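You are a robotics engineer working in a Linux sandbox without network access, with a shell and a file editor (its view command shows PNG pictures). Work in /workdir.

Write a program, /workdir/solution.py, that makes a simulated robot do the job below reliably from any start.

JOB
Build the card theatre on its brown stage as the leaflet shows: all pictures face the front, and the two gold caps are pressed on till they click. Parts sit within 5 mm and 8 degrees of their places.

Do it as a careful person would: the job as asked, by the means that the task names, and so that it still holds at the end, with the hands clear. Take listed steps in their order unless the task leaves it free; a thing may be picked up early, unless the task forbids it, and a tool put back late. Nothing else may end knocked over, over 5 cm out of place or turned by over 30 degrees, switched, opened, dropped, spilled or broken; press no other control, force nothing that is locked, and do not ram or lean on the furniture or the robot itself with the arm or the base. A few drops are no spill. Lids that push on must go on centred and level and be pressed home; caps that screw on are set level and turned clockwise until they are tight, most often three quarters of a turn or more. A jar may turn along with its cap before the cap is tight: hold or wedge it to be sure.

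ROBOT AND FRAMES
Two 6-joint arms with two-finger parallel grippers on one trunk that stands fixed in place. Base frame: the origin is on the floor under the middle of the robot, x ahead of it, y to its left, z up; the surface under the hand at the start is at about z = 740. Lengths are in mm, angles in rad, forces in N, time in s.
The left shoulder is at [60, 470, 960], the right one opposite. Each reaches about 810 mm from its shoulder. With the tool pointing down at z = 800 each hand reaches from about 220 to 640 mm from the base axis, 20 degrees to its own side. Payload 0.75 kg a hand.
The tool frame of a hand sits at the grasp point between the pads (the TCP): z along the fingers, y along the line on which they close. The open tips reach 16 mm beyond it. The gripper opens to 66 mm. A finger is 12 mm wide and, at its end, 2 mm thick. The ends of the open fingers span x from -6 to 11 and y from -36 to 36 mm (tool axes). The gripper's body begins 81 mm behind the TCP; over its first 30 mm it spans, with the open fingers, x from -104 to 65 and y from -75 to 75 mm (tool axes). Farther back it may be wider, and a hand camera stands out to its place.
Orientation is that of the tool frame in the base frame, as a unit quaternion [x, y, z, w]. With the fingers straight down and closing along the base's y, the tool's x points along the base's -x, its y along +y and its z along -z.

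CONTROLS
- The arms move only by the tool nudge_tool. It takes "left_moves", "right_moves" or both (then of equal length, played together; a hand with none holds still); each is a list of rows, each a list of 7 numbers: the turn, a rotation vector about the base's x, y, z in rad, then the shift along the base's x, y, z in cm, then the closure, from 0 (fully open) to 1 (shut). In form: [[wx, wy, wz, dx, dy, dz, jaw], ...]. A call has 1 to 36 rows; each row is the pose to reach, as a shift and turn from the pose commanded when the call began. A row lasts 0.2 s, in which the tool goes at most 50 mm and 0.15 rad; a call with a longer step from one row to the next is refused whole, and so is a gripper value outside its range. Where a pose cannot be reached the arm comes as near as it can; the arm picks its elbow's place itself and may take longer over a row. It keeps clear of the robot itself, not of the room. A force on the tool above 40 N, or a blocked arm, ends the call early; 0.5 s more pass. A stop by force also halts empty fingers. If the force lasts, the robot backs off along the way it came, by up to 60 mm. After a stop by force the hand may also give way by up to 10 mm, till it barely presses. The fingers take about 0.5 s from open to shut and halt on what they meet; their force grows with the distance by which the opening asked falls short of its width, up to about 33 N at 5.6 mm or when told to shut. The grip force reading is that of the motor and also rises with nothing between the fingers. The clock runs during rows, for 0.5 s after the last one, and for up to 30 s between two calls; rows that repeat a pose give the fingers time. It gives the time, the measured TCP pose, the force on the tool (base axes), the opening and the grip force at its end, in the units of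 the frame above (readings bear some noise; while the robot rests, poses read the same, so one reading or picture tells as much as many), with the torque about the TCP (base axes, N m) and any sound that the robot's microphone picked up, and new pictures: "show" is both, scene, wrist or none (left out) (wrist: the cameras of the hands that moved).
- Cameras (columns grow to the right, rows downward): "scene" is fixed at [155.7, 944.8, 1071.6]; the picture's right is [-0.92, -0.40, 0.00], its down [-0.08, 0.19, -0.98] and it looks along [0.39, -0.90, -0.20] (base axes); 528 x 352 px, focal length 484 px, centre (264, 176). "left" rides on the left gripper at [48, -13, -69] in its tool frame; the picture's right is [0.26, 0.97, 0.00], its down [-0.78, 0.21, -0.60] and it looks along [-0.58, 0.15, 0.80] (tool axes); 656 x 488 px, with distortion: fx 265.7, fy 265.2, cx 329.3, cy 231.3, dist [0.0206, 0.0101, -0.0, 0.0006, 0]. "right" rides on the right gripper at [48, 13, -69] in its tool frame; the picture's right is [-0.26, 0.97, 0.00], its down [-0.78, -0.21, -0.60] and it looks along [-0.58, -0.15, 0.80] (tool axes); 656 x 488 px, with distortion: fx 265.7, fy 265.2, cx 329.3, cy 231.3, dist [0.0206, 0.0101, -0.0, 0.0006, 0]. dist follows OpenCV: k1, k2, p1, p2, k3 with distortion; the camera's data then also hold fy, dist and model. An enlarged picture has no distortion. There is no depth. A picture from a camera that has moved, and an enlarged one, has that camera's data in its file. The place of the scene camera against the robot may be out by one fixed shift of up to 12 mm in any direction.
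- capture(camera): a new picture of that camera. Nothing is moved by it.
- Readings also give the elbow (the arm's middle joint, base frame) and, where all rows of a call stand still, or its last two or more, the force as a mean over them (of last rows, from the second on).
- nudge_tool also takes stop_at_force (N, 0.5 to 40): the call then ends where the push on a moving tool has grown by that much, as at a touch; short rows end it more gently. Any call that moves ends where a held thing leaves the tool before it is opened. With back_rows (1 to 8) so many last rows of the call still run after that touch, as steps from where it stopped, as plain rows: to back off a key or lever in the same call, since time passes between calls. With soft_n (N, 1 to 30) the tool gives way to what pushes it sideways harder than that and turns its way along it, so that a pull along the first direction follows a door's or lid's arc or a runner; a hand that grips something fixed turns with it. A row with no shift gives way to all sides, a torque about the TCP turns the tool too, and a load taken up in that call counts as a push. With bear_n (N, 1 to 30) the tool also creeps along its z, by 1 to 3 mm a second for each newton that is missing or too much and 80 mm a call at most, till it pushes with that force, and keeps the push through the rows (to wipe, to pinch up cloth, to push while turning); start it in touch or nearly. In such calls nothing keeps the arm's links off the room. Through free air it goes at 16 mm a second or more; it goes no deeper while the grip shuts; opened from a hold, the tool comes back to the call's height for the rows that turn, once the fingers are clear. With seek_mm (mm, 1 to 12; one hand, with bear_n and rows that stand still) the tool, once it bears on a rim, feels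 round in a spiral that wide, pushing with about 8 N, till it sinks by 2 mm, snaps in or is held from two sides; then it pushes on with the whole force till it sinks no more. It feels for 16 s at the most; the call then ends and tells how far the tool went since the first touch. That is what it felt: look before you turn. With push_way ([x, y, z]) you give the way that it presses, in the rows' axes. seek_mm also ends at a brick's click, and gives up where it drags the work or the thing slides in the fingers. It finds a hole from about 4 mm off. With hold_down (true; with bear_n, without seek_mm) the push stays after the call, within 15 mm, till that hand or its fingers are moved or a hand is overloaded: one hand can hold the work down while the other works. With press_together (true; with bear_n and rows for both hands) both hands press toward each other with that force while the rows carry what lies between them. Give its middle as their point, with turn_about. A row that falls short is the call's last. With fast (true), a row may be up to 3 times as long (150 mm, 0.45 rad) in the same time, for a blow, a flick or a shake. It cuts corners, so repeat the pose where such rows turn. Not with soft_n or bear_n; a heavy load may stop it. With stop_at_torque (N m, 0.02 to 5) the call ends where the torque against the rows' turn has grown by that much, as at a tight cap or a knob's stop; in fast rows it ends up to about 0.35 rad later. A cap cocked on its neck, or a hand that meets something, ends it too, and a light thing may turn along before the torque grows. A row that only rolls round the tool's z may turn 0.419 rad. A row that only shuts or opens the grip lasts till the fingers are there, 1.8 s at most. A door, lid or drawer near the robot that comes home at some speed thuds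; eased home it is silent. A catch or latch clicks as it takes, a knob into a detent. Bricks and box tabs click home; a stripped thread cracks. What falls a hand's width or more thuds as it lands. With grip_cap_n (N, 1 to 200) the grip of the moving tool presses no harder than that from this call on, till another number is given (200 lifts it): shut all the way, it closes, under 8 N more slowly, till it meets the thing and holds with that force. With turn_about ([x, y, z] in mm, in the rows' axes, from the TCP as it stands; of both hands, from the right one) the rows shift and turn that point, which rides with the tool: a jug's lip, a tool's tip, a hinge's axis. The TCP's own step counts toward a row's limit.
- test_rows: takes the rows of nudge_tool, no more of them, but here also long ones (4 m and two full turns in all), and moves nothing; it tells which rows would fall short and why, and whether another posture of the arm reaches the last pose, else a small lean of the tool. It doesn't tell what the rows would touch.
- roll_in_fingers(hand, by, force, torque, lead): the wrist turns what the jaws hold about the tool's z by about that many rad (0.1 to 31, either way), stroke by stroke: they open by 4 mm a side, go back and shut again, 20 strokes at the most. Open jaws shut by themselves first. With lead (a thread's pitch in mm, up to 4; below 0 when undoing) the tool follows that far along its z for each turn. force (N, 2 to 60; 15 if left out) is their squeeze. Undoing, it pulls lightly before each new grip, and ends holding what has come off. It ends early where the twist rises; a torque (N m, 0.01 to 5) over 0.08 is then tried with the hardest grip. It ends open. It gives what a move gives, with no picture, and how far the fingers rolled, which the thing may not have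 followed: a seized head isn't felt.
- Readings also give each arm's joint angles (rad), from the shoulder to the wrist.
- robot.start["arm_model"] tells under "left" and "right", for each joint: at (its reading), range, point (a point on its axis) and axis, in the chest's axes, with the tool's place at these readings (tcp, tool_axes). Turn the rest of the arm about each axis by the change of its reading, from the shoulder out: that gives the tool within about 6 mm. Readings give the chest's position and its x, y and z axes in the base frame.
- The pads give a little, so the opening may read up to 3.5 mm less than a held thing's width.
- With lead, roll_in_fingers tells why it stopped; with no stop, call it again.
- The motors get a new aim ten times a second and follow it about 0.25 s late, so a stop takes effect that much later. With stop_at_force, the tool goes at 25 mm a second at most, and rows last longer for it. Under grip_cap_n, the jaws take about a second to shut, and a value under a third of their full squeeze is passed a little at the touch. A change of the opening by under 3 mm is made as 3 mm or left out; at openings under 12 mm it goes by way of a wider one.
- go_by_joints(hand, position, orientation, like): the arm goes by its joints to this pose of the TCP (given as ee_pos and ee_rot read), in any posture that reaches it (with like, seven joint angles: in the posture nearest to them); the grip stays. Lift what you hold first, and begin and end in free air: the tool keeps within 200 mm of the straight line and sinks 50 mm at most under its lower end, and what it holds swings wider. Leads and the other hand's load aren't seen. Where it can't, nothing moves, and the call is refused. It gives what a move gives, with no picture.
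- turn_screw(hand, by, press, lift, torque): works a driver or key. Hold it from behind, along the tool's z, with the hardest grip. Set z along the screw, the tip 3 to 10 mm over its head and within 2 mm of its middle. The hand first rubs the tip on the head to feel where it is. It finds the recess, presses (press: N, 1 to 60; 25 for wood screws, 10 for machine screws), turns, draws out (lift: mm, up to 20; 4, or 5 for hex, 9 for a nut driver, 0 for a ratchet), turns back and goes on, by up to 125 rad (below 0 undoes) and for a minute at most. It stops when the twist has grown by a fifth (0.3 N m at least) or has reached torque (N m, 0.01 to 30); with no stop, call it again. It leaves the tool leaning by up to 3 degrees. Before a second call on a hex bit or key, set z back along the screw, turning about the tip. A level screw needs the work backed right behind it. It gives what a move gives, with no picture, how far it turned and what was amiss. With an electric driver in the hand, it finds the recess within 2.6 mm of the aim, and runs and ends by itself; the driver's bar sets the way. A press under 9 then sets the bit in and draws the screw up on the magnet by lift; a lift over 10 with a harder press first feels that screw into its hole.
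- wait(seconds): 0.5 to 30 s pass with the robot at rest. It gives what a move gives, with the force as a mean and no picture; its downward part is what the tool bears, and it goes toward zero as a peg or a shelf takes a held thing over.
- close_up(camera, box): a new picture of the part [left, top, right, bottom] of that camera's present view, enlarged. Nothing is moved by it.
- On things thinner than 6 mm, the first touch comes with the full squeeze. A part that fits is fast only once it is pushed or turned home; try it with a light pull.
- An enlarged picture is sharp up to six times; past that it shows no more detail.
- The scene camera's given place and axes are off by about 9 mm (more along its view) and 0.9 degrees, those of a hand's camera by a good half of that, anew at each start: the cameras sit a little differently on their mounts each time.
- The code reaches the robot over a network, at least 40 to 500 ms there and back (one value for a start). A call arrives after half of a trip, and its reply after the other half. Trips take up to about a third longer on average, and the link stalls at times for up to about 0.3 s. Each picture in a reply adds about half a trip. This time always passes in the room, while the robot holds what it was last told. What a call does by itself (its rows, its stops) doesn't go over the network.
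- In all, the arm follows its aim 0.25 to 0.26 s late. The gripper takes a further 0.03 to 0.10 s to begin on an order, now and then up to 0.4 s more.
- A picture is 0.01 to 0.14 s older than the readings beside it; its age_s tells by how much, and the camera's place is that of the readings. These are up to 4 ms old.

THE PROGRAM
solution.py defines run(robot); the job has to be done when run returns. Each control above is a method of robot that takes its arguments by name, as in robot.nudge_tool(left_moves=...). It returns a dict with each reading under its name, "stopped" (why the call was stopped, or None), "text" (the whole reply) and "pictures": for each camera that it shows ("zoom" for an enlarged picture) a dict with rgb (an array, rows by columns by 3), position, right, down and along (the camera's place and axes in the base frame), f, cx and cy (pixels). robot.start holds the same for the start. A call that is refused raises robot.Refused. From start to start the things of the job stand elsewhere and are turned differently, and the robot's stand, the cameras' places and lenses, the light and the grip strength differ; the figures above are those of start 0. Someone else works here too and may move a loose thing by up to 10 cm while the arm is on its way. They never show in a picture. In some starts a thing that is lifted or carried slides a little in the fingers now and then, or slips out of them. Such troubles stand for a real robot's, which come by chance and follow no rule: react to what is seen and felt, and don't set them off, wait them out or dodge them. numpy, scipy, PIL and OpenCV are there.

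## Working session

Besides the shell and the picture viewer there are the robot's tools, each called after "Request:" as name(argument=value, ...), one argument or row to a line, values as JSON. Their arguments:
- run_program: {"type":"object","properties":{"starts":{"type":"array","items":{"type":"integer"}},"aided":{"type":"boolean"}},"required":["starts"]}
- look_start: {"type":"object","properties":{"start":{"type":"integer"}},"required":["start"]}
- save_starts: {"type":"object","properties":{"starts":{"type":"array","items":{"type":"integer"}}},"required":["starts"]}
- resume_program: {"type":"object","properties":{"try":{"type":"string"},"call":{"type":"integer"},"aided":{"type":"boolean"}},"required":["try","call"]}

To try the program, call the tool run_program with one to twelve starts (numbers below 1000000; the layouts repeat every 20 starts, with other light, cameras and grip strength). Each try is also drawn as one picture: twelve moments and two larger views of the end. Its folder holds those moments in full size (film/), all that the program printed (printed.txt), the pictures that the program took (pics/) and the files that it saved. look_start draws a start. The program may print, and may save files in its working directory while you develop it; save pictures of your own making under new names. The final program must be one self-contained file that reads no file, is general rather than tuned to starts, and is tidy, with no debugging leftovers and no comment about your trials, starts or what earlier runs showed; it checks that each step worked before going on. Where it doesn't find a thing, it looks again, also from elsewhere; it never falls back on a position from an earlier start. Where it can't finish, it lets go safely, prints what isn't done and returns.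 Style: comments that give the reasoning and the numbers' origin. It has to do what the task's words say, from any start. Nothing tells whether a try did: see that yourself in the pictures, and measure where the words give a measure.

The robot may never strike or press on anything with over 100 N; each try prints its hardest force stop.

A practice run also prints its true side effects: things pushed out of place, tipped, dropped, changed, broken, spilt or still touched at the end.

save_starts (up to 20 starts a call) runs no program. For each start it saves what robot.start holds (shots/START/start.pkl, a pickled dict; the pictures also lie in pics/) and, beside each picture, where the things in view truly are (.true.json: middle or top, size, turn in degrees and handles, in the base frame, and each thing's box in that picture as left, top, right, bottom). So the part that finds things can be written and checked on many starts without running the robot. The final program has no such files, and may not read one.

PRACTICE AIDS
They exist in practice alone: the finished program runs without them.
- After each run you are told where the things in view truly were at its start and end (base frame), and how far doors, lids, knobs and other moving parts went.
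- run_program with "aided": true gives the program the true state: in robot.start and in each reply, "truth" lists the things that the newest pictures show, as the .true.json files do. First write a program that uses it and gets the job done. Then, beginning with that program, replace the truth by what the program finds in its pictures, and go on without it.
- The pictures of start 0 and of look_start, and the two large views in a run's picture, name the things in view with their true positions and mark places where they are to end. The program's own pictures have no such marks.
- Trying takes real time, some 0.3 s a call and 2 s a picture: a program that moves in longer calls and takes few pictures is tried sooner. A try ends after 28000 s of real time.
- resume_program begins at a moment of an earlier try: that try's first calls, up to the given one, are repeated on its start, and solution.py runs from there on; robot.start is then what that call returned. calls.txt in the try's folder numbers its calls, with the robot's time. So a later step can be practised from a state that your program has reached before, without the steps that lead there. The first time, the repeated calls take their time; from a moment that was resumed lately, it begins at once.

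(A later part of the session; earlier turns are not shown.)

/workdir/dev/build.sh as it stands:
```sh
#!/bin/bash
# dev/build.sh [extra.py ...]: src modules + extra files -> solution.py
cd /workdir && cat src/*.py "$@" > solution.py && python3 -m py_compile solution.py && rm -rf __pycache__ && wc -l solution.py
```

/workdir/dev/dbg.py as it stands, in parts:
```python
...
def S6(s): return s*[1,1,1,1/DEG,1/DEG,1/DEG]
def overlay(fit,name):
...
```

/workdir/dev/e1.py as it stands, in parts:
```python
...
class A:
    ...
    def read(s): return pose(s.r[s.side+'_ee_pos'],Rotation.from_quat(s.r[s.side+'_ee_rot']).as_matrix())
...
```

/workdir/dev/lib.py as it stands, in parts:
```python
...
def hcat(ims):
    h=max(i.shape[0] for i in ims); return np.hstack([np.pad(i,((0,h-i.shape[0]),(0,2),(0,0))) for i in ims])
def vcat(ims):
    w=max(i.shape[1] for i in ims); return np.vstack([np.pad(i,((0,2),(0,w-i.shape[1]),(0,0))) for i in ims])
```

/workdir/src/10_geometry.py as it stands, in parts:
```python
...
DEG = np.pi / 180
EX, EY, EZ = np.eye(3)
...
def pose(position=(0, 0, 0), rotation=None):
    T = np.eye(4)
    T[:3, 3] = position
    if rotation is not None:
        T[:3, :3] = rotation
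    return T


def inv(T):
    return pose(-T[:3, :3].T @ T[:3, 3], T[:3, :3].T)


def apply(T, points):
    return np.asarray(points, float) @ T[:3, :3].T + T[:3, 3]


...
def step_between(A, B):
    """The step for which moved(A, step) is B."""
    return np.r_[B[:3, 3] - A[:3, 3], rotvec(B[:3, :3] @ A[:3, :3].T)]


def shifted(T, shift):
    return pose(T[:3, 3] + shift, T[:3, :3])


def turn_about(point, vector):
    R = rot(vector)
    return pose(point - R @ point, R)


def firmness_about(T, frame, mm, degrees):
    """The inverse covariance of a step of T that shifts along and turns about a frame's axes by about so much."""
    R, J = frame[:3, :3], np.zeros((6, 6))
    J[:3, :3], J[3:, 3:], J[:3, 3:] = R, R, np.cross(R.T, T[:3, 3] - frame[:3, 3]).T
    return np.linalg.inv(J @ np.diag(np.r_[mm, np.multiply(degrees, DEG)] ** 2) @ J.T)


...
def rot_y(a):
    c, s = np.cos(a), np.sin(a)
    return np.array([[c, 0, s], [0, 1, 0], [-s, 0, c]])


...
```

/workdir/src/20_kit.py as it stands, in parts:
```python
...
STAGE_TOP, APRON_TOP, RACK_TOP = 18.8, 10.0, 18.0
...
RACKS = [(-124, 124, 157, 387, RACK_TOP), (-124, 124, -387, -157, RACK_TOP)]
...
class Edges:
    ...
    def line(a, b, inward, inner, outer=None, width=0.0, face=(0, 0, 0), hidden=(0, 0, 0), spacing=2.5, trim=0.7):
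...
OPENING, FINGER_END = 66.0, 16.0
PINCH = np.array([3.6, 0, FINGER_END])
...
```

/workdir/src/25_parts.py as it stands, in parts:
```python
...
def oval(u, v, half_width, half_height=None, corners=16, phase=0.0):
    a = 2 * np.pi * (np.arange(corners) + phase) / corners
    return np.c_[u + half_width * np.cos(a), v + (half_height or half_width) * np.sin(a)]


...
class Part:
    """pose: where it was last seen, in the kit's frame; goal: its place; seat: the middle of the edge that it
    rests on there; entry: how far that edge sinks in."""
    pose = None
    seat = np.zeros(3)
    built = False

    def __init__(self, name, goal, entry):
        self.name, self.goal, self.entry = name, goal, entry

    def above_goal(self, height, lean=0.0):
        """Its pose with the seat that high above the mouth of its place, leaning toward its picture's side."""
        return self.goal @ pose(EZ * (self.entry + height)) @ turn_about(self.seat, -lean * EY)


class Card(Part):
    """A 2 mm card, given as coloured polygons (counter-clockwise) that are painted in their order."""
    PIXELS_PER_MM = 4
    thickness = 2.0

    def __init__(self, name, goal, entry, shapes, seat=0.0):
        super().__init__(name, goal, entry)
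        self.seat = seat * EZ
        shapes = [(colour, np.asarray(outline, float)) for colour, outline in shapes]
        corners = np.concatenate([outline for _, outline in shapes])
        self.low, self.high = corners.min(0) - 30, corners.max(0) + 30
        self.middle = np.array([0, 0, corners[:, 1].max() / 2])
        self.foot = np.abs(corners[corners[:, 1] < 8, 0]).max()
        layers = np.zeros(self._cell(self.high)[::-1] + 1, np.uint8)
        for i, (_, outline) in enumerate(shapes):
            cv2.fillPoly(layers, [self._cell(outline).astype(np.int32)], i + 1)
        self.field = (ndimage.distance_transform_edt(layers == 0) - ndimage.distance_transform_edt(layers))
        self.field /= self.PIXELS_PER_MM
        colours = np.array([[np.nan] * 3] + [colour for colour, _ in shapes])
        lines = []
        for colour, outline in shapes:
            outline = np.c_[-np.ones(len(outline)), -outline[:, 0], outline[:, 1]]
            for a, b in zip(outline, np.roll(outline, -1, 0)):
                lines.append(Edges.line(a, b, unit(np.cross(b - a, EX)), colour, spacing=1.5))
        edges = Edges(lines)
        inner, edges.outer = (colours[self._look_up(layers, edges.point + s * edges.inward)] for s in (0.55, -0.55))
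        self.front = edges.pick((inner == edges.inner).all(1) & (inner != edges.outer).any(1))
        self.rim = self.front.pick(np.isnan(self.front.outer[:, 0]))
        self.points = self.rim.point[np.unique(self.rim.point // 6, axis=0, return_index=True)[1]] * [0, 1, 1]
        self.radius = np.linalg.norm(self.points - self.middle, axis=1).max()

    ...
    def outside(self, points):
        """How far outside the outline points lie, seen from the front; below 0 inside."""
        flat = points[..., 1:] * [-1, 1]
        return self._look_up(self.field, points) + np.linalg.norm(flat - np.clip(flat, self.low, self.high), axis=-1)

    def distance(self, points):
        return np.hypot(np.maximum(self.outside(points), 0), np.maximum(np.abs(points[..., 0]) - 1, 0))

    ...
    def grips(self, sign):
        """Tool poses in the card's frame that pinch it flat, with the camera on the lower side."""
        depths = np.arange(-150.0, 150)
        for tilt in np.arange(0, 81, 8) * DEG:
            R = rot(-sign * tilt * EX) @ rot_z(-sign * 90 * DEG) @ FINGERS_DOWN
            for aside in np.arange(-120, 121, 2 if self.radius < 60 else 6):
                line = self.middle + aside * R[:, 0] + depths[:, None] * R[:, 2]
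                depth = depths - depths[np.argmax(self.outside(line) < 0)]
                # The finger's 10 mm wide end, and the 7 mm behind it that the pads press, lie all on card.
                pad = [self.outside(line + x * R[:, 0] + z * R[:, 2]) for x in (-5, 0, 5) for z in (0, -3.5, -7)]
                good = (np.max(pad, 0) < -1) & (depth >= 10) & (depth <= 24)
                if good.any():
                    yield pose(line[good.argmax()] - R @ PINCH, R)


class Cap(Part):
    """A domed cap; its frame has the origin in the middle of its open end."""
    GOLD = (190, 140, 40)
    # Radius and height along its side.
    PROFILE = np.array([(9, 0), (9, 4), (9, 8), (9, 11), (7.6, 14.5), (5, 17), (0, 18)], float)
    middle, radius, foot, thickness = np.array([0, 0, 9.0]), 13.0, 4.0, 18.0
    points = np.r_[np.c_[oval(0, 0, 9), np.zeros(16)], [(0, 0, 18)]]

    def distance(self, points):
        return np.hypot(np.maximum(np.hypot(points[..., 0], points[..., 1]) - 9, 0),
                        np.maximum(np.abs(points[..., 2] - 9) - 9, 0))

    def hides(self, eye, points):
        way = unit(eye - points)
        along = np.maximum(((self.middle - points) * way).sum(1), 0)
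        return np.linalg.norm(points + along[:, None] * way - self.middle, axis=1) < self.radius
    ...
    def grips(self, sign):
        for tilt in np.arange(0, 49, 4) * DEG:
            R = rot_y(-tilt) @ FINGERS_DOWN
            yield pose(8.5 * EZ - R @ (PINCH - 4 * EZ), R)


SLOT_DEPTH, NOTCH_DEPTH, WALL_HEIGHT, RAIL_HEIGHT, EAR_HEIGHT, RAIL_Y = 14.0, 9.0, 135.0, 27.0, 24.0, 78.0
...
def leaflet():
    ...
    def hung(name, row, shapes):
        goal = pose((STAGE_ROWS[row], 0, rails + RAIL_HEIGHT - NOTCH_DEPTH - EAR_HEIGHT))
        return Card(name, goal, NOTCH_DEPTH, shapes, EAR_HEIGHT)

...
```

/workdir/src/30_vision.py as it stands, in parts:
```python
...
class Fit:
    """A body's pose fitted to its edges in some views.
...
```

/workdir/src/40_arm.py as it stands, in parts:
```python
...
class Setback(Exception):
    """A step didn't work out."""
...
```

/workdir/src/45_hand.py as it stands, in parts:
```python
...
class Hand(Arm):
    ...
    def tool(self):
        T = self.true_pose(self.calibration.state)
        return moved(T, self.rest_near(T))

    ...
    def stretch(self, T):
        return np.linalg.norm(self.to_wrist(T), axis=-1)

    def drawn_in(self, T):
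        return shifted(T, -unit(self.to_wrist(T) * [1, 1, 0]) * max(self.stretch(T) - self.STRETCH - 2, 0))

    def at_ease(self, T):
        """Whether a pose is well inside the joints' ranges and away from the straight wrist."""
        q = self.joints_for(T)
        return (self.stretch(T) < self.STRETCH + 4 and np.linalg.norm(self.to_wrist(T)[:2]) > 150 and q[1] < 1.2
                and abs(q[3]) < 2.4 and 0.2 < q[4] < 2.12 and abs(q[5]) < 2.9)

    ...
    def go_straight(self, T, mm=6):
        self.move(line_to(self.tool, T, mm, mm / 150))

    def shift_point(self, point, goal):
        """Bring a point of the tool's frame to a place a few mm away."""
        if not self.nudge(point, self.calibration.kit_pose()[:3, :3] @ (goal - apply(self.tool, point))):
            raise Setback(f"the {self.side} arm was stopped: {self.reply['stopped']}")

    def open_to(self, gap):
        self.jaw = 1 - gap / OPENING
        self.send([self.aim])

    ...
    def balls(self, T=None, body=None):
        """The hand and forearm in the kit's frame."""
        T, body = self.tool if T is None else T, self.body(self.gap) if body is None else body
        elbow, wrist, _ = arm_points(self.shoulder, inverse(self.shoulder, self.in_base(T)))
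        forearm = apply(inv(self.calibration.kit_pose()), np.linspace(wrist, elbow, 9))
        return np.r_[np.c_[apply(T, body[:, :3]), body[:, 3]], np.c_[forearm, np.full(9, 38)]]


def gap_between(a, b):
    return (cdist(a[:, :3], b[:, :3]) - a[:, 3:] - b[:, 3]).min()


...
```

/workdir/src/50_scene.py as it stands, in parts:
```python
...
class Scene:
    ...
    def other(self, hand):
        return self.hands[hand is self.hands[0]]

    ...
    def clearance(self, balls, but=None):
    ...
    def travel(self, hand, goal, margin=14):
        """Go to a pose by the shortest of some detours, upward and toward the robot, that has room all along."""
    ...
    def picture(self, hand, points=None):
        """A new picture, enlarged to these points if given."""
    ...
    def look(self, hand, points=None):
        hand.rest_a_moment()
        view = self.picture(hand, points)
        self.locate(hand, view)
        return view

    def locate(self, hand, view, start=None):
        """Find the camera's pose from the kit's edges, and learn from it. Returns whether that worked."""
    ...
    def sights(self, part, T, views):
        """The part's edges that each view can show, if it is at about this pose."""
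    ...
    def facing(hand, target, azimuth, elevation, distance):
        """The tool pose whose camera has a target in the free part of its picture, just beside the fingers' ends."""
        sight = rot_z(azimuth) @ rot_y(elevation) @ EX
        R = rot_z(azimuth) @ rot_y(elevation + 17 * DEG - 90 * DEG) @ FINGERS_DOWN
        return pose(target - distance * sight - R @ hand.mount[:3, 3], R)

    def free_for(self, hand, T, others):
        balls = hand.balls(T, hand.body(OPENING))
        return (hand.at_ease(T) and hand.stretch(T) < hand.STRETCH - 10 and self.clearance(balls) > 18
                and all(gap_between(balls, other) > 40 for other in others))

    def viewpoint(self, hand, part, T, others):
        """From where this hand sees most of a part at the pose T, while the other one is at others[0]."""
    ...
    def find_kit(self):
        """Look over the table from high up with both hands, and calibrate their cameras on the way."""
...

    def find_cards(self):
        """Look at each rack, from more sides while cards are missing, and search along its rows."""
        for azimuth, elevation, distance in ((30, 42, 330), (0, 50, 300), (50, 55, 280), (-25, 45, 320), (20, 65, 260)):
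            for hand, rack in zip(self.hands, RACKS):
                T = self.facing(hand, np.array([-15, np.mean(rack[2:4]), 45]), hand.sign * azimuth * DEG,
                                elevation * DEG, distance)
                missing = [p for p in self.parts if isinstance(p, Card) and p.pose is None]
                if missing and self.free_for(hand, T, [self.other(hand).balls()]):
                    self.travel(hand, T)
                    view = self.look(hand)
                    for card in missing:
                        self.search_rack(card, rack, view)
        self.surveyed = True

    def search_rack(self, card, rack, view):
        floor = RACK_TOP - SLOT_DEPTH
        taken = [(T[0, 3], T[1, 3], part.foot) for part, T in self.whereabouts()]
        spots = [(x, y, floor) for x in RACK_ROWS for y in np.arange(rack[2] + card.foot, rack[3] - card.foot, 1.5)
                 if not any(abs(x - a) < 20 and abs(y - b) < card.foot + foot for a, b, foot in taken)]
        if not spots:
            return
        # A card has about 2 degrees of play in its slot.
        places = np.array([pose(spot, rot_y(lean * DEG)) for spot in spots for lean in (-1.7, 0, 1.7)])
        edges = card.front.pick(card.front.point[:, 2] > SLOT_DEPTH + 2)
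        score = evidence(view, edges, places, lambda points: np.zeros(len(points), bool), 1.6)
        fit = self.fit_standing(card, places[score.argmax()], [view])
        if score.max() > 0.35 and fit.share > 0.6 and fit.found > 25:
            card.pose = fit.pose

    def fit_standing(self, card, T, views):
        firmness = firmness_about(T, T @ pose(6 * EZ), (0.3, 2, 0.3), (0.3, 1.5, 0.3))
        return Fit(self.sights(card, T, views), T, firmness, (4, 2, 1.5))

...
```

View /tmp/a.png

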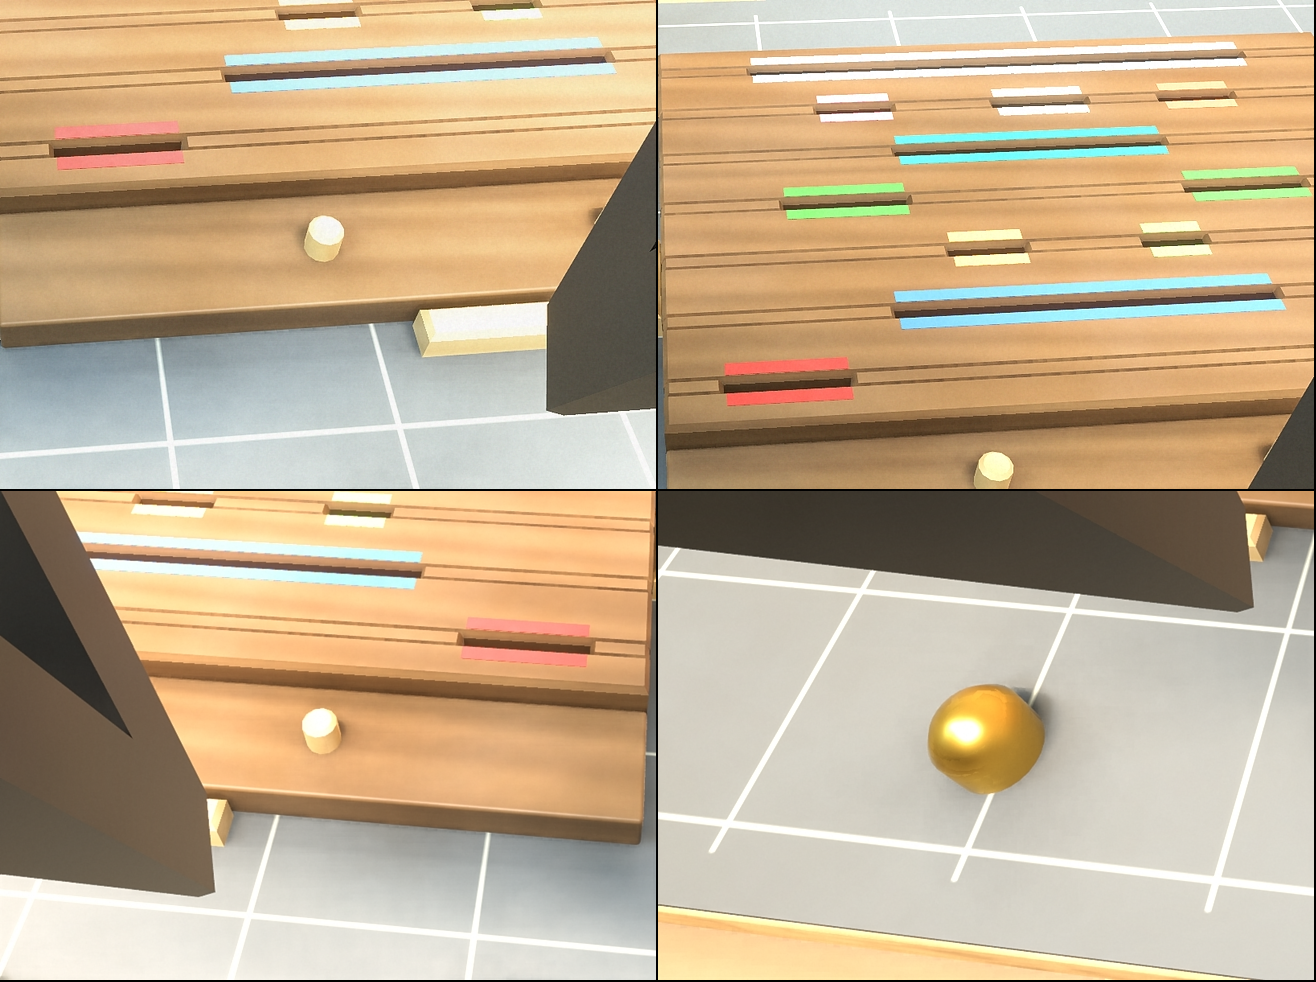

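```bash
cd /workdir && cat dev/mont.py; rm -f /tmp/a.png && python3 - <<'E'
exec(open('dev/lib.py').read())
fs=['014_left','017_right','021_left','024_right','028_left','035_left']
ims=[cv2.resize(cv2.imread(f'runs/018_start29/pics/{f}.png')[::-1,::-1],None,fx=.7,fy=.7,interpolation=cv2.INTER_AREA) for f in fs]
cv2.imwrite('/tmp/a.png',vcat([hcat(ims[:3]),hcat(ims[3:])]))
E
```

```text
import sys,cv2,numpy as np
def mont(ims,cols,out,scale=1.0):
    ims=[cv2.imread(i) if isinstance(i,str) else i for i in ims]
    h=max(i.shape[0] for i in ims); w=max(i.shape[1] for i in ims)
    ims=[np.pad(i,((0,h-i.shape[0]),(0,w-i.shape[1]),(0,0))) for i in ims]
    while len(ims)%cols: ims.append(np.zeros_like(ims[0]))
    m=np.vstack([np.hstack(ims[i:i+cols]) for i in range(0,len(ims),cols)])
    if scale!=1: m=cv2.resize(m,None,fx=scale,fy=scale,interpolation=cv2.INTER_AREA if scale<1 else cv2.INTER_CUBIC)
    cv2.imwrite(out,m)
if __name__=='__main__': mont(sys.argv[3:],int(sys.argv[1]),'/tmp/a.png',float(sys.argv[2]))
```

View /tmp/a.png

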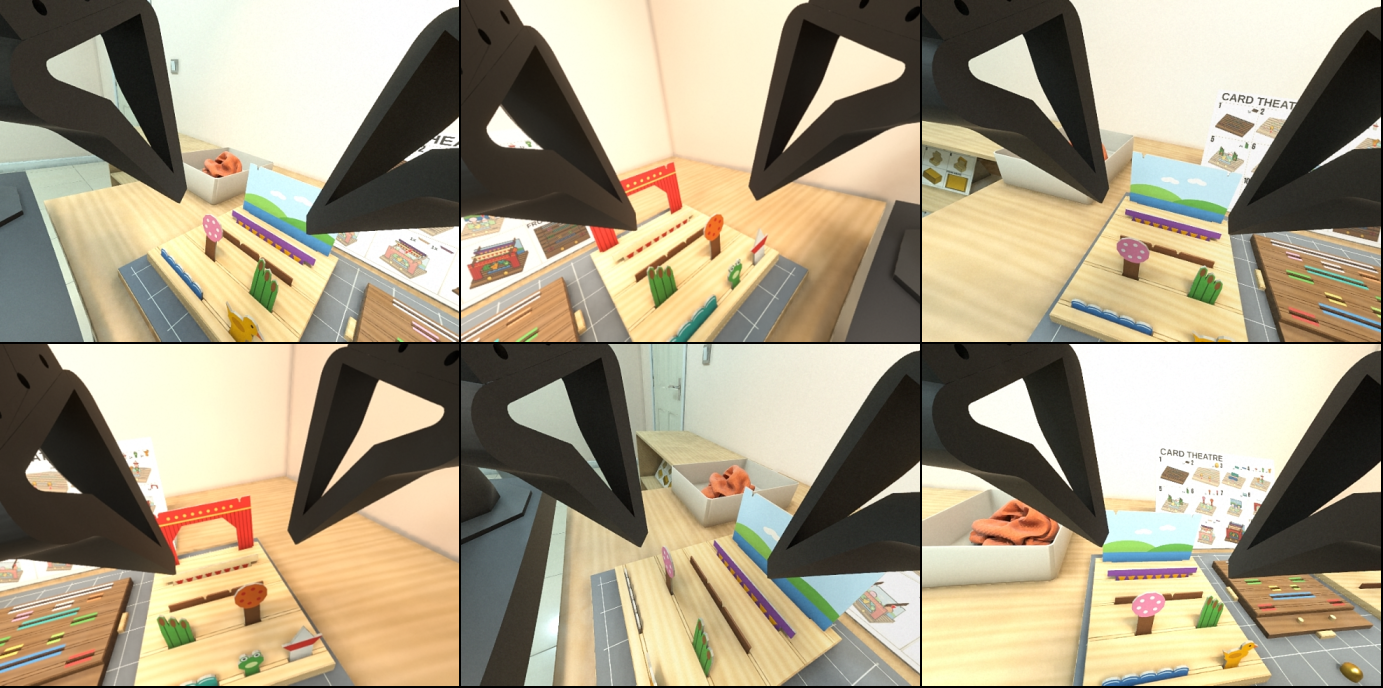

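```bash
cd /workdir && python3 - <<'E'
import re
p='src/50_scene.py'; s=open(p).read()
a=s.index('    def find_cards(self):'); b=s.index('    def search_rack(self')
s=s[:a]+'''    def find_cards(self):
        """Look at each rack's front and rear rows, from more sides while cards are missing."""
        for ahead, azimuth, elevation in ((-75, 15, 50), (45, 20, 42), (-75, -15, 55), (45, -15, 50), (-60, 35, 45),
                                          (-60, 0, 62), (40, 0, 55)):
            for hand, rack in zip(self.hands, RACKS):
                target = np.array([ahead, np.mean(rack[2:4]), 40])
                stands = [self.facing(hand, target, hand.sign * azimuth * DEG, elevation * DEG, far) for far in (280, 230)]
                stands = [T for T in stands if self.free_for(hand, T, [self.other(hand).balls()])]
                missing = [p for p in self.parts if isinstance(p, Card) and p.pose is None]
                if missing and stands:
                    self.travel(hand, stands[0])
                    view = self.look(hand)
                    # Of two equal cards, a rack's own goes to the place on its side.
                    for card in sorted(missing, key=lambda p: -hand.sign * p.goal[1, 3]):
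                        self.search_rack(card, rack, view)
        self.surveyed = True

'''+s[b:]
s=s.replace("if score.max() > 0.35 and fit.share > 0.6 and fit.found > 25:","if score.max() > 0.15 and fit.share > 0.68 and fit.found > 35:")
open(p,'w').write(s)

p='src/25_parts.py'; s=open(p).read()
s=s.replace('''                good = (np.max(pad, 0) < -1) & (depth >= 10) & (depth <= 24)
                if good.any():
                    yield pose(line[good.argmax()] - R @ PINCH, R)
''','''                for least, most in ((10, 15), (16, 26)):
                    good = (np.max(pad, 0) < -1) & (depth >= least) & (depth <= most)
                    if good.any():
                        yield pose(line[good.argmax()] - R @ PINCH, R)
''')
s=s.replace("return Card(name, goal, NOTCH_DEPTH, shapes, EAR_HEIGHT)","return Card(name, goal, NOTCH_DEPTH + EAR_HEIGHT, shapes, EAR_HEIGHT)")
open(p,'w').write(s)
E
cat > src/55_plan.py <<'E'

# ----------------------------------------------------------------------------------------------
# Choosing hands and grips
# ----------------------------------------------------------------------------------------------

LEANS = np.arange(0, 41) * DEG
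LEANING = np.array([pose(rotation=rot_y(-lean)) for lean in LEANS])


class Hold:
    """One way for a hand to hold a part. grip: the tool's pose in the part's frame.

    Fingers that pinch a card flat have their wrist in the card's plane, and the rear rows can lie beyond its
    reach. Then the fingers take the card a little askew, and bring it to its slot leaning toward the robot.
    """

    def __init__(self, scene, hand, part, grip):
        self.scene, self.hand, self.part, self.grip = scene, hand, part, grip
        self.pinch = apply(grip, PINCH)
        self.askew, self.taking = self.least_lean(part.pose, self.pinch)
        self.lean, self.placing = self.least_lean(part.above_goal(0), part.seat)
        # Far from the middle, weight and push would turn the part in the fingers; near the rim it slips out.
        self.cost = (0.5 * ((self.pinch[1] - part.middle[1]) / 50) ** 2 + 0.4 * (1 + grip[2, 2])
                     + 0.06 * max(part.distance_to_rim(self.pinch) + 15, 0))

    def least_lean(self, T, pivot):
        tools = T @ pose(pivot) @ LEANING @ pose(-pivot) @ self.grip
        within = np.maximum(*(self.hand.stretch(pose(up * EZ) @ tools) for up in (-10, 15))) <= self.hand.STRETCH
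        return (LEANS[within.argmax()], tools[within.argmax()]) if within.any() else (np.inf, tools[0])

    def strain(self, T):
        return 0.5 * (max(self.hand.stretch(T) - 560, 0) / 37) ** 2

    def crowding(self, T, gap):
        """A cost for having little room at a pose."""
        body = self.hand.body(gap)
        bulk = body[body[:, 3] > 5]
        room = min(self.scene.clearance(self.hand.balls(T, body), self.part),
                   (self.part.distance(apply(self.grip, bulk[:, :3])) - bulk[:, 3]).min())
        return (max(12 - room, 0) / 9) ** 2 if room > 2 and self.hand.at_ease(T) else np.inf

    def cost_to_take(self, roughly=False):
        if self.askew > self.part.most_askew:
            return np.inf
        cost = (self.askew / (10 * DEG)) ** 2 + self.strain(self.taking)
        return cost if roughly else cost + self.crowding(self.taking, self.part.opening)

    def cost_to_place(self, roughly=False):
        part = self.part
        if self.lean > part.most_lean:
            return np.inf
        cost = (self.lean / (10 * DEG)) ** 2 + 0.5 * (self.lean > part.UPRIGHT) + self.strain(self.placing)
        if roughly:
            return cost
        T = part.above_goal(-part.sinks(self.lean), self.lean)
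        upper = apply(T, part.points[part.points[:, 2] > 20])
        if self.lean > part.UPRIGHT and self.scene.clearance(np.c_[upper, np.ones(len(upper))], part) < 0:
            cost += 20
        return cost + self.crowding(T @ self.grip, part.opening)


def cheapest(options, cost, count=1):
    """The cheapest few options, as (cost, option). cost(option, True) is quick and never too high."""
    best = []
    for least, i in sorted((cost(option, True), i) for i, option in enumerate(options)):
        if least == np.inf or len(best) == count and least >= best[-1][0]:
            break
        best = sorted(best + [(cost(options[i], False), options[i])], key=lambda b: b[0])[:count]
    return [b for b in best if b[0] < np.inf]


def plan(scene, part):
    """The holds that bring a part to its place: one, or two if it is better passed to the other hand."""
    holds = [[Hold(scene, hand, part, grip) for grip in part.grips(hand.sign)] for hand in scene.hands]
    ways = [(cost, [hold]) for cost, hold in
            cheapest(holds[0] + holds[1], lambda h, roughly: h.cost + h.cost_to_take(roughly) + h.cost_to_place(roughly))]
    passing = 3.0
    if isinstance(part, Card) and (not ways or ways[0][0] > passing):
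        def covering(hold):
            body = hold.hand.body(part.opening + 6)
            return np.c_[apply(hold.grip, body[:, :3]), body[:, 3]]

        def cost_to_pass(pair, roughly):
            (a, _, giver), (b, _, taker) = pair
            room = 20 if roughly else gap_between(giver, taker)
            return passing + a + b + (max(12 - room, 0) / 6) ** 2 if room > 5 else np.inf

        for givers, takers in (holds, holds[::-1]):
            # The two hands come from either side, which keeps their motors apart.
            givers, takers = ([h for h in some if h.grip[2, 2] > -0.9] for some in (givers, takers))
            givers = [(c, h, covering(h)) for c, h in cheapest(givers, lambda h, r: h.cost + h.cost_to_take(r), 150)]
            takers = [(c, h, covering(h)) for c, h in cheapest(takers, lambda h, r: h.cost + h.cost_to_place(r), 150)] \
                if givers else []
            ways += [(cost, [pair[0][1], pair[1][1]]) for cost, pair in
                     cheapest([(a, b) for a in givers for b in takers], cost_to_pass)]
    if not ways:
        raise Setback(f"no hand can bring the {part.name} to its place")
    return min(ways, key=lambda way: way[0])[1]
E
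python3 - <<'E'
p='/workdir/src/25_parts.py'; s=open(p).read()
s=s.replace('''    built = False

''','''    built = False
    # Up to this lean a card goes all the way into its slot.
    UPRIGHT = 3 * DEG

''',1)
s=s.replace('''        return self.goal @ pose(EZ * (self.entry + height)) @ turn_about(self.seat, -lean * EY)
''','''        return self.goal @ pose(EZ * (self.entry + height)) @ turn_about(self.seat, -lean * EY)

    def sinks(self, lean):
        """How deep it is lowered before it is let go. Below its bevel, a slot is 0.7 mm wider than a card."""
        return min(self.entry - 1.5, self.seat[2] + 1.5 + 0.7 / max(lean, 1e-3))
''')
s=s.replace('''    thickness = 2.0

''','''    thickness, opening, most_askew = 2.0, 15.0, 18 * DEG

''',1)
s=s.replace('''        self.seat = seat * EZ
''','''        self.seat, self.most_lean = seat * EZ, (40 if goal[2, 3] < STAGE_TOP else 9) * DEG
''')
s=s.replace('''    def distance(self, points):
        return np.hypot(np.maximum(self.outside(points), 0)''','''    distance_to_rim = outside

    def distance(self, points):
        return np.hypot(np.maximum(self.outside(points), 0)''')
s=s.replace('''    points = np.r_[np.c_[oval(0, 0, 9), np.zeros(16)], [(0, 0, 18)]]
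''','''    opening, most_askew, most_lean = 40.0, 0.0, 0.0
    points = np.r_[np.c_[oval(0, 0, 9), np.zeros(16)], [(0, 0, 18)]]

    def distance_to_rim(self, point):
        return -15
''')
open(p,'w').write(s)
E
cat > dev/fake.py <<'E'
exec(open('/workdir/dev/lib.py').read())
RACKPOS={'blue waves':(-110,317),'duck':(-110,206),'left reeds':(-55,212),'blossom tree':(-55,312),'left rail':(0,272),'purple bunting':(55,272),'backdrop':(110,272),
'teal waves':(-110,-212),'frog':(-110,-292),'boat':(-110,-352),'right reeds':(-55,-212),'autumn tree':(-55,-312),'right rail':(0,-272),'cream bunting':(55,-272),'arch':(110,-272)}
class R0:
    start=pickle.load(open('/workdir/shots/0/start.pkl','rb'))
def fake(xy,cls=None):
    sc=(cls or Scene)(R0); sc.calibration.kit=pose((*xy,756)); sc.surveyed=True
    for p in sc.parts: p.pose=pose((*RACKPOS[p.name],4)) if p.name in RACKPOS else pose((-130,np.sign(p.goal[1,3])*60,0))
    return sc
def desc(h): return f"{h.hand.side[0]} t{np.degrees(np.arccos(-h.grip[2,2])):.0f} ({h.pinch[1]:.0f},{h.pinch[2]:.0f}) a{h.askew/DEG:.0f} L{h.lean/DEG:.0f}"
E
python3 - <<'E'
exec(open('/workdir/dev/fake.py').read())
for xy in [(400,-115),(500,-15),(550,85),(600,-65),(600,35)]:
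    sc=fake(xy); print(xy); t=time.time()
    for p in sc.parts:
        try:
            hs=plan(sc,p); print('  ',p.name,' -> '.join(desc(h) for h in hs),f'take {hs[0].cost_to_take():.1f} place {hs[-1].cost_to_place():.1f}')
        except Setback as e: print('  ',e)
        p.pose=p.goal; p.built=True
    print(time.time()-t)
E
```

```text
(400, -115)
   right cap r t0 (0,4) a0 L0 take 0.7 place 0.4
   left cap r t0 (0,4) a0 L0 take 0.7 place 0.4
   blue waves l t24 (19,19) a0 L0 take 0.9 place 0.8
   teal waves r t16 (10,27) a0 L0 take 0.0 place 0.0
   boat r t32 (-0,45) a0 L0 take 0.0 place 0.0
   frog r t16 (-1,39) a0 L0 take 0.0 place 0.0
   duck r t16 (-0,39) a0 L0 take 0.0 place 0.0
   left reeds r t24 (4,45) a0 L0 take 0.0 place 0.1
   right reeds r t8 (-4,39) a0 L0 take 0.0 place 0.0
   autumn tree r t0 (0,79) a0 L0 take 0.0 place 0.0
   blossom tree l t48 (0,80) a0 L0 take 0.0 place 0.0
   backdrop l t56 (22,126) a0 L0 take 0.0 place 0.2
   arch r t0 (0,118) a0 L0 take 0.0 place 0.0
   right rail r t0 (0,16) a0 L0 take 1.1 place 0.0
   left rail l t16 (70,17) a0 L0 take 1.2 place 0.2
   purple bunting l t56 (14,29) a0 L0 take 0.0 place 0.0
   cream bunting r t0 (0,22) a0 L0 take 0.2 place 0.0
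31.108280658721924
(500, -15)
   right cap r t0 (0,4) a0 L0 take 0.7 place 0.5
   left cap l t8 (0,5) a0 L0 take 0.8 place 0.6
   blue waves l t24 (19,19) a0 L0 take 0.9 place 0.7
   teal waves r t32 (-10,28) a0 L0 take 0.0 place 0.4
   boat r t40 (0,55) a0 L2 take 0.1 place 0.5
   frog r t40 (-1,38) a0 L0 take 0.0 place 0.0
   duck l t40 (-0,33) a0 L0 take 0.0 place 0.0
   left reeds l t16 (8,46) a0 L1 take 0.0 place 0.4
   right reeds r t24 (4,45) a0 L0 take 0.1 place 0.0
   autumn tree r t48 (-4,78) a0 L0 take 0.0 place 0.0
   blossom tree l t56 (3,79) a0 L0 take 0.0 place 0.1
   backdrop l t56 (33,126) a0 L3 take 0.0 place 0.5
   arch r t24 (-10,120) a0 L0 take 0.0 place 0.0
   right rail r t8 (-49,17) a0 L0 take 1.2 place 0.0
   left rail l t8 (49,17) a0 L0 take 1.2 place 0.3
   purple bunting l t56 (14,29) a0 L0 take 0.0 place 0.2
   cream bunting r t40 (-14,26) a0 L0 take 0.1 place 0.0
29.962249517440796
(550, 85)
   right cap l t12 (0,5) a0 L0 take 0.9 place 0.7
   left cap l t0 (0,4) a0 L0 take 0.7 place 0.4
   blue waves l t16 (20,20) a0 L0 take 0.7 place 0.5
   teal waves l t56 (10,28) a0 L0 take 0.1 place 0.1
   no hand can bring the boat to its place
   frog r t48 (1,37) a0 L10 take 0.0 place 1.9
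   duck l t32 (0,38) a0 L0 take 0.0 place 0.0
   left reeds l t16 (8,46) a0 L0 take 0.0 place 0.3
   right reeds l t40 (7,45) a17 L2 take 3.4 place 1.5
   autumn tree r t56 (-8,82) a0 L16 take 0.0 place 3.5
   blossom tree l t56 (3,79) a0 L0 take 0.0 place 0.2
   backdrop l t48 (18,124) a5 L7 take 0.7 place 1.4
   arch r t56 (-22,126) a6 L0 take 0.8 place 0.2
   no hand can bring the right rail to its place
   left rail l t8 (49,17) a0 L0 take 1.2 place 0.0
   purple bunting l t56 (14,29) a0 L0 take 0.0 place 0.2
   cream bunting r t48 (-9,27) a0 L26 -> l t40 (14,26) ainf L0 take 0.1 place 0.0
37.65029573440552
(600, -65)
   right cap r t12 (0,5) a0 L0 take 0.9 place 0.7
   left cap r t32 (0,5) a0 L0 take 1.1 place 0.9
   blue waves l t32 (0,19) a0 L32 -> r t56 (-18,20) ainf L0 take 1.0 place 0.9
   teal waves r t32 (-10,28) a0 L19 take 0.0 place 4.5
   boat r t40 (0,55) a0 L21 take 0.1 place 5.3
   frog r t56 (-3,39) a0 L0 take 0.0 place 0.2
   duck l t40 (6,37) a0 L24 -> r t48 (-10,50) a13 L4 take 0.0 place 1.2
   left reeds l t16 (8,46) a0 L34 take 0.0 place 12.5
   right reeds r t24 (2,45) a0 L10 take 0.2 place 1.9
   autumn tree r t56 (-3,79) a0 L12 take 0.0 place 2.4
   blossom tree l t48 (3,86) a0 L29 take 0.0 place 9.6
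   backdrop l t32 (91,44) a18 L37 -> r t56 (-62,124) ainf L15 take 4.5 place 3.2
   arch r t24 (-92,81) a18 L0 take 4.0 place 0.3
   right rail r t16 (-70,17) a0 L0 take 1.2 place 0.1
   no hand can bring the left rail to its place
   no hand can bring the purple bunting to its place
   cream bunting r t40 (-45,26) a1 L7 take 0.6 place 1.7
39.882761001586914
(600, 35)
   right cap l t48 (0,6) a0 L0 take 1.2 place 0.9
   left cap l t20 (0,5) a0 L0 take 1.0 place 0.8
   blue waves l t32 (0,19) a0 L8 take 1.0 place 1.7
   teal waves r t32 (-26,27) a0 L35 -> l t40 (31,27) a28 L18 take 1.2 place 4.2
   no hand can bring the boat to its place
   frog r t48 (4,40) a0 L15 take 0.0 place 3.2
   duck l t40 (4,38) a0 L6 take 0.0 place 1.3
   left reeds l t24 (5,52) a0 L12 take 0.0 place 2.4
   right reeds r t32 (11,52) a0 L22 take 0.6 place 6.0
   autumn tree r t56 (-8,82) a0 L22 take 0.0 place 5.8
   blossom tree l t56 (2,80) a0 L15 take 0.0 place 3.5
   backdrop l t32 (91,66) a18 L21 take 3.9 place 5.5
   arch r t32 (-91,54) a18 L0 take 3.9 place 0.6
   no hand can bring the right rail to its place
   left rail l t16 (70,17) a0 L0 take 1.2 place 0.4
   no hand can bring the purple bunting to its place
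   cream bunting r t40 (-14,26) a2 L32 -> l t56 (14,29) ainf L8 take 0.7 place 1.6
33.29202151298523
```

```bash
cd /workdir && cat > dev/e6.py <<'E'
def rd(h): r=h.reply; return f"t{r['t']:.0f} gap {h.gap} gf {r[h.side+'_grip_force']} F {r[h.side+'_wrist_force']}"
def tru(h,name):
    return [(t['centre'],t['yaw'],t['tilt'],t['foot_top_z']) for t in (h.robot.capture(camera='scene').get('truth') or []) if name.split()[-1] in t['name'] and name.split()[0].replace('left','').replace('right','') in t['name']]
def sv(name,*views):
    for v in views: v.rgb=v.rgb.astype(np.uint8)
    pickle.dump([{k:x for k,x in v.__dict__.items() if k!='hand'} for v in views],open(name.replace(' ','_')+'.pkl','wb'))
    for v in views: v.rgb=v.rgb.astype(np.float32)
def measure(sc,hand,tag=None):
    part,viewer=hand.load,sc.other(hand)
    own=sc.look(hand)
    T=hand.tool@hand.grip
    zoom=sc.picture(viewer,apply(T,part.points))
    pinch=hand.tool@pose(PINCH)
    guess=shifted(T,T[:3,0]*(T[:3,0]@(pinch[:3,3]-T[:3,3])))
    firm=firmness_about(T,pinch,(2,.4,2),(3,3,2))
    fit=Fit(sc.sights(part,T,[zoom,own]),guess,firm,(8,4,2,1.5),T)
    n=overlay(fit,part.name)
    rel=inv(pinch)@fit.pose@inv(T)@pinch
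    print('   meas',n,fit.found,f'{fit.share:.2f}',[(s.count,int(s.hit.sum())) for s,_ in fit.searches],'chg',S6(step_between(np.eye(4),rel)),'off plane',round(float(fit.pose[:3,0]@(pinch[:3,3]-fit.pose[:3,3])),2),'normal',pinch[:3,:3].T@fit.pose[:3,0]/DEG,'to goal',S6(step_between(part.goal,fit.pose)),rd(hand))
    if tag: sv(part.name+tag,zoom,own); pickle.dump((fit.pose,hand.tool,hand.mount),open((part.name+tag).replace(' ','_')+'_T.pkl','wb'))
    hand.grip=inv(hand.tool)@fit.pose
    return fit.pose
def run(robot):
    sc=Scene(robot); sc.find_kit(); sc.find_cards(); print([p.name for p in sc.parts if p.pose is None])
    for part in sc.parts[2:]:
      try:
        hold=plan(sc,part)[0]; hand,grip,lean=hold.hand,hold.grip,hold.lean; viewer=sc.other(hand)
        print('==',part.name,hand.side,'tilt',np.degrees(np.arccos(-grip[2,2])),hold.pinch,hold.askew/DEG,lean/DEG)
        g=inv(part.pose)@hold.taking
        backed=lambda mm: part.pose@g@pose(-mm*EZ)
        sc.travel(hand,shifted(backed(50),-25*EX))
        hand.open_to(part.opening)
        others=[hand.balls(T) for T in (hold.placing,hand.tool,hold.taking,shifted(hold.placing,60*EZ))]
        sc.travel(viewer,sc.viewpoint(viewer,part,part.above_goal(3,lean),others)); viewer.open_to(OPENING)
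        sc.look(viewer); z=sc.picture(viewer,apply(part.above_goal(0),part.points)); sc.locate(viewer,z)
        v=sc.look(hand); fit=sc.fit_standing(part,part.pose,[v]); print('  stand',overlay(fit,'stand'),fit.found,f'{fit.share:.2f}',S6(step_between(part.pose,fit.pose)))
        if fit.share>.5: part.pose=fit.pose
        sc.travel(hand,backed(32)); hand.go_straight(backed(0),5); hand.shift_point(PINCH,apply(backed(0),PINCH))
        print('  at grasp',S6(step_between(backed(0),hand.tool)),rd(hand))
        hand.open_to(0); hand.load,hand.grip=part,inv(hand.tool)@part.pose
        print('  closed',S6(step_between(backed(0),hand.tool)),rd(hand))
        hand.go_straight(hand.drawn_in(shifted(hand.tool,26*EZ)),4); print('  lifted',rd(hand))
        sc.travel(hand,hand.drawn_in(part.above_goal(20,lean)@inv(hand.grip)))
        measure(sc,hand,'_h')
        want=part.above_goal(3,lean); hand.go_straight(want@inv(hand.grip),4)
        ends=np.array([[0,-part.foot,0],[0,part.foot,0]])
        for k in range(5):
            foot=hand.grip[:3,3]; hand.shift_point(foot,want[:3,3])
            T=measure(sc,hand)
            miss=apply(T,ends)-apply(want,ends)
            if np.abs(miss[:,:2]).max()<.8: break
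            if np.abs(miss[0]-miss[1]).max()>1: hand.go_straight(want@inv(hand.grip),4)
        for d in (3,part.sinks(lean)):
            hand.shift_point(hand.grip[:3,3],part.above_goal(-d,lean)[:3,3]); T=measure(sc,hand)
        hand.open_to(part.opening); part.pose=part.goal; hand.load=None
        hand.go_straight(hand.drawn_in(hand.tool@pose(-35*EZ)),6)
        z=sc.picture(viewer,apply(part.goal,part.points)); fit=Fit(sc.sights(part,part.goal,[z]),part.goal,firmness_about(part.goal,part.goal,(.4,1,2),(2,2,.5)),(6,3,1.5))
        print('  END',overlay(fit,'end'),fit.found,f'{fit.share:.2f}',S6(step_between(part.goal,fit.pose)),tru(hand,part.name)); part.pose=fit.pose; part.built=True
      except Setback as e:
        print('SETBACK',e); traceback.print_exc(); return
E
dev/build.sh dev/dbg.py dev/e6.py
```

```text
1473 solution.py
```

Request:
run_program(
  starts=[6],
  aided=true,
)

```text
start 6: the program ran to its end; ended at 1022 s after 677 calls; force stops 1, the hardest at 40 N; side effects: th arch is still touched; picture: runs/019_start6/film.png
truly, at the start (base frame, mm): blue waves card middle [390.0, 302.0, 775.0], turned -90.0 degrees; teal waves card middle [390.0, -227.0, 779.0], turned -90.0 degrees; duck figure middle [390.0, 189.0, 790.0], turned -90.0 degrees; frog figure middle [390.0, -307.0, 787.0], turned -90.0 degrees; boat figure middle [390.0, -367.0, 797.0], turned -90.0 degrees; reeds card middle [445.0, 197.0, 800.0], turned -90.0 degrees; reeds card middle [445.0, -227.0, 800.0], turned -90.0 degrees; blossom tree middle [443.0, 297.0, 808.0], turned -90.0 degrees; autumn tree middle [443.0, -327.0, 808.0], turned -90.0 degrees; backdrop middle [608.0, 257.0, 827.0], turned -90.0 degrees; curtain arch middle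 [613.0, -287.0, 827.0], turned -90.0 degrees; roof rail middle [500.0, 257.0, 773.0], turned -90.0 degrees; roof rail middle [500.0, -287.0, 773.0], turned -90.0 degrees; purple bunting card middle [555.0, 257.0, 779.0], turned -90.0 degrees; cream bunting card middle [555.0, -287.0, 779.0], turned -90.0 degrees; footlight cap middle [375.0, 69.0, 765.0], turned -90.0 degrees
truly, at the end (base frame, mm): blue waves card middle [482.0, -17.0, 776.0], turned -100.0 degrees; teal waves card middle [554.0, -16.0, 780.0], turned -90.0 degrees; duck figure middle [511.0, 3.0, 791.0], turned -90.0 degrees; frog figure middle [511.0, -46.0, 788.0], turned -89.0 degrees; boat figure middle [574.0, -23.0, 798.0], turned -90.0 degrees; reeds card middle [509.0, 33.0, 778.0], turned -74.0 degrees; reeds card middle [553.0, -101.0, 776.0], turned -172.0 degrees; blossom tree middle [574.0, 35.0, 809.0], turned -90.0 degrees; autumn tree middle [536.0, -78.0, 779.0], turned 116.0 degrees; backdrop middle [592.0, -15.0, 828.0], turned -90.0 degrees; curtain arch middle [622.0, -287.0, 828.0], turned -90.0 degrees; roof rail middle [528.0, 90.0, 776.0], turned 29.0 degrees; roof rail middle [551.0, -138.0, 778.0], turned 153.0 degrees; purple bunting card middle [552.0, 16.0, 796.0], turned -90.0 degrees; cream bunting card middle [557.0, -287.0, 779.0], turned -90.0 degrees; footlight cap middle [376.0, 68.0, 765.0], turned -90.0 degrees
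.3 gf 26.2 F [6.4, -3.6, -2.6]
    loc l FAIL f266 n1 52 0.84 [0. 0. 0. 0. 0. 0.] 172
   meas 173 473 0.67 [(463, 305), (243, 168)] chg [ 0.1 -0.   0.3 -0.1 -0.   0.2] off plane 0.36 normal [-0.3 57.3 -0.5] to goal [ 0.4  0.1 35.1  0.3 -0.4 -0.1] t987 gap 1.3 gf 26.1 F [-12.8, 6.8, -0.2]
    loc l FAIL f266 n1 54 0.84 [0. 0. 0. 0. 0. 0.] 174
   meas 175 476 0.67 [(463, 300), (246, 176)] chg [ 0.2  0.   0.1 -0.   0.2 -0.1] off plane 0.32 normal [-0.2 57.3 -0.5] to goal [ 2.   0.3 32.7  0.5 -0.3  0.4] t991 gap 1.3 gf 26.3 F [7.6, -3.7, 0.2]
    loc l FAIL f266 n1 47 0.98 [0. 0. 0. 0. 0. 0.] 176
   meas 177 366 0.68 [(398, 286), (143, 80)] chg [-0.4 -0.1 -0.2  0.1 -0.5  0.9] off plane 0.43 normal [-1.1 57.3 -0.4] to goal [-1.7 -3.4  3.  -0.4 -1.5 -0.2] t996 gap 1.3 gf 25.3 F [2.4, -1.1, 3.6]
  END 178 78 0.17 [-0.   0.  -0.7 -0.  -0.2  0. ] [([551.0, 16.0, 796.0], -91.0, 9, [774.0, 818.0])]
== cream bunting right tilt 40.00000000000001 [ -0.  -13.6  25.9] 0.0 0.0
    loc l FAIL f266 n1 0 0.00 [0. 0. 0. 0. 0. 0.] None
    loc l FAIL f698 n1 0 0.00 [0. 0. 0. 0. 0. 0.] None
    loc r FAIL f266 n13 226 0.50 [0. 0. 0. 0. 0. 0.] 179
  stand 180 112 0.80 [-0.2 -0.   0.  -0.1  0.9  0.1]
    !! right 1021.9 stopped in row 5 (right hand): the force on the tool passed its limit at 40 N (the readings are from after the stop); the commanded pose is now the measured one ['stops so far: 1, the hardest at 40 N', 'stopped in row 5 (right hand): the force on the tool passed its limit at 40 N (the readings are from after the stop); the commanded pose is now the measured one']
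SETBACK the right arm was stopped: stopped in row 5 (right hand): the force on the tool passed its limit at 40 N (the readings are from after the stop); the commanded pose is now the measured one
Traceback (most recent call last):
  File "solution.py", line 1451, in run
    sc.travel(hand,backed(32)); hand.go_straight(backed(0),5); hand.shift_point(PINCH,apply(backed(0),PINCH))
                                ~~~~~~~~~~~~~~~~^^^^^^^^^^^^^
  File "solution.py", line 948, in go_straight
    self.move(line_to(self.tool, T, mm, mm / 150))
    ~~~~~~~~~^^^^^^^^^^^^^^^^^^^^^^^^^^^^^^^^^^^^^
  File "solution.py", line 945, in move
    raise Setback(f"the {self.side} arm was stopped: {self.reply['stopped']}")
<run_path>.Setback: the right arm was stopped: stopped in row 5 (right hand): the force on the tool passed its limit at 40 N (the readings are from after the stop); the commanded pose is now the measured one
```

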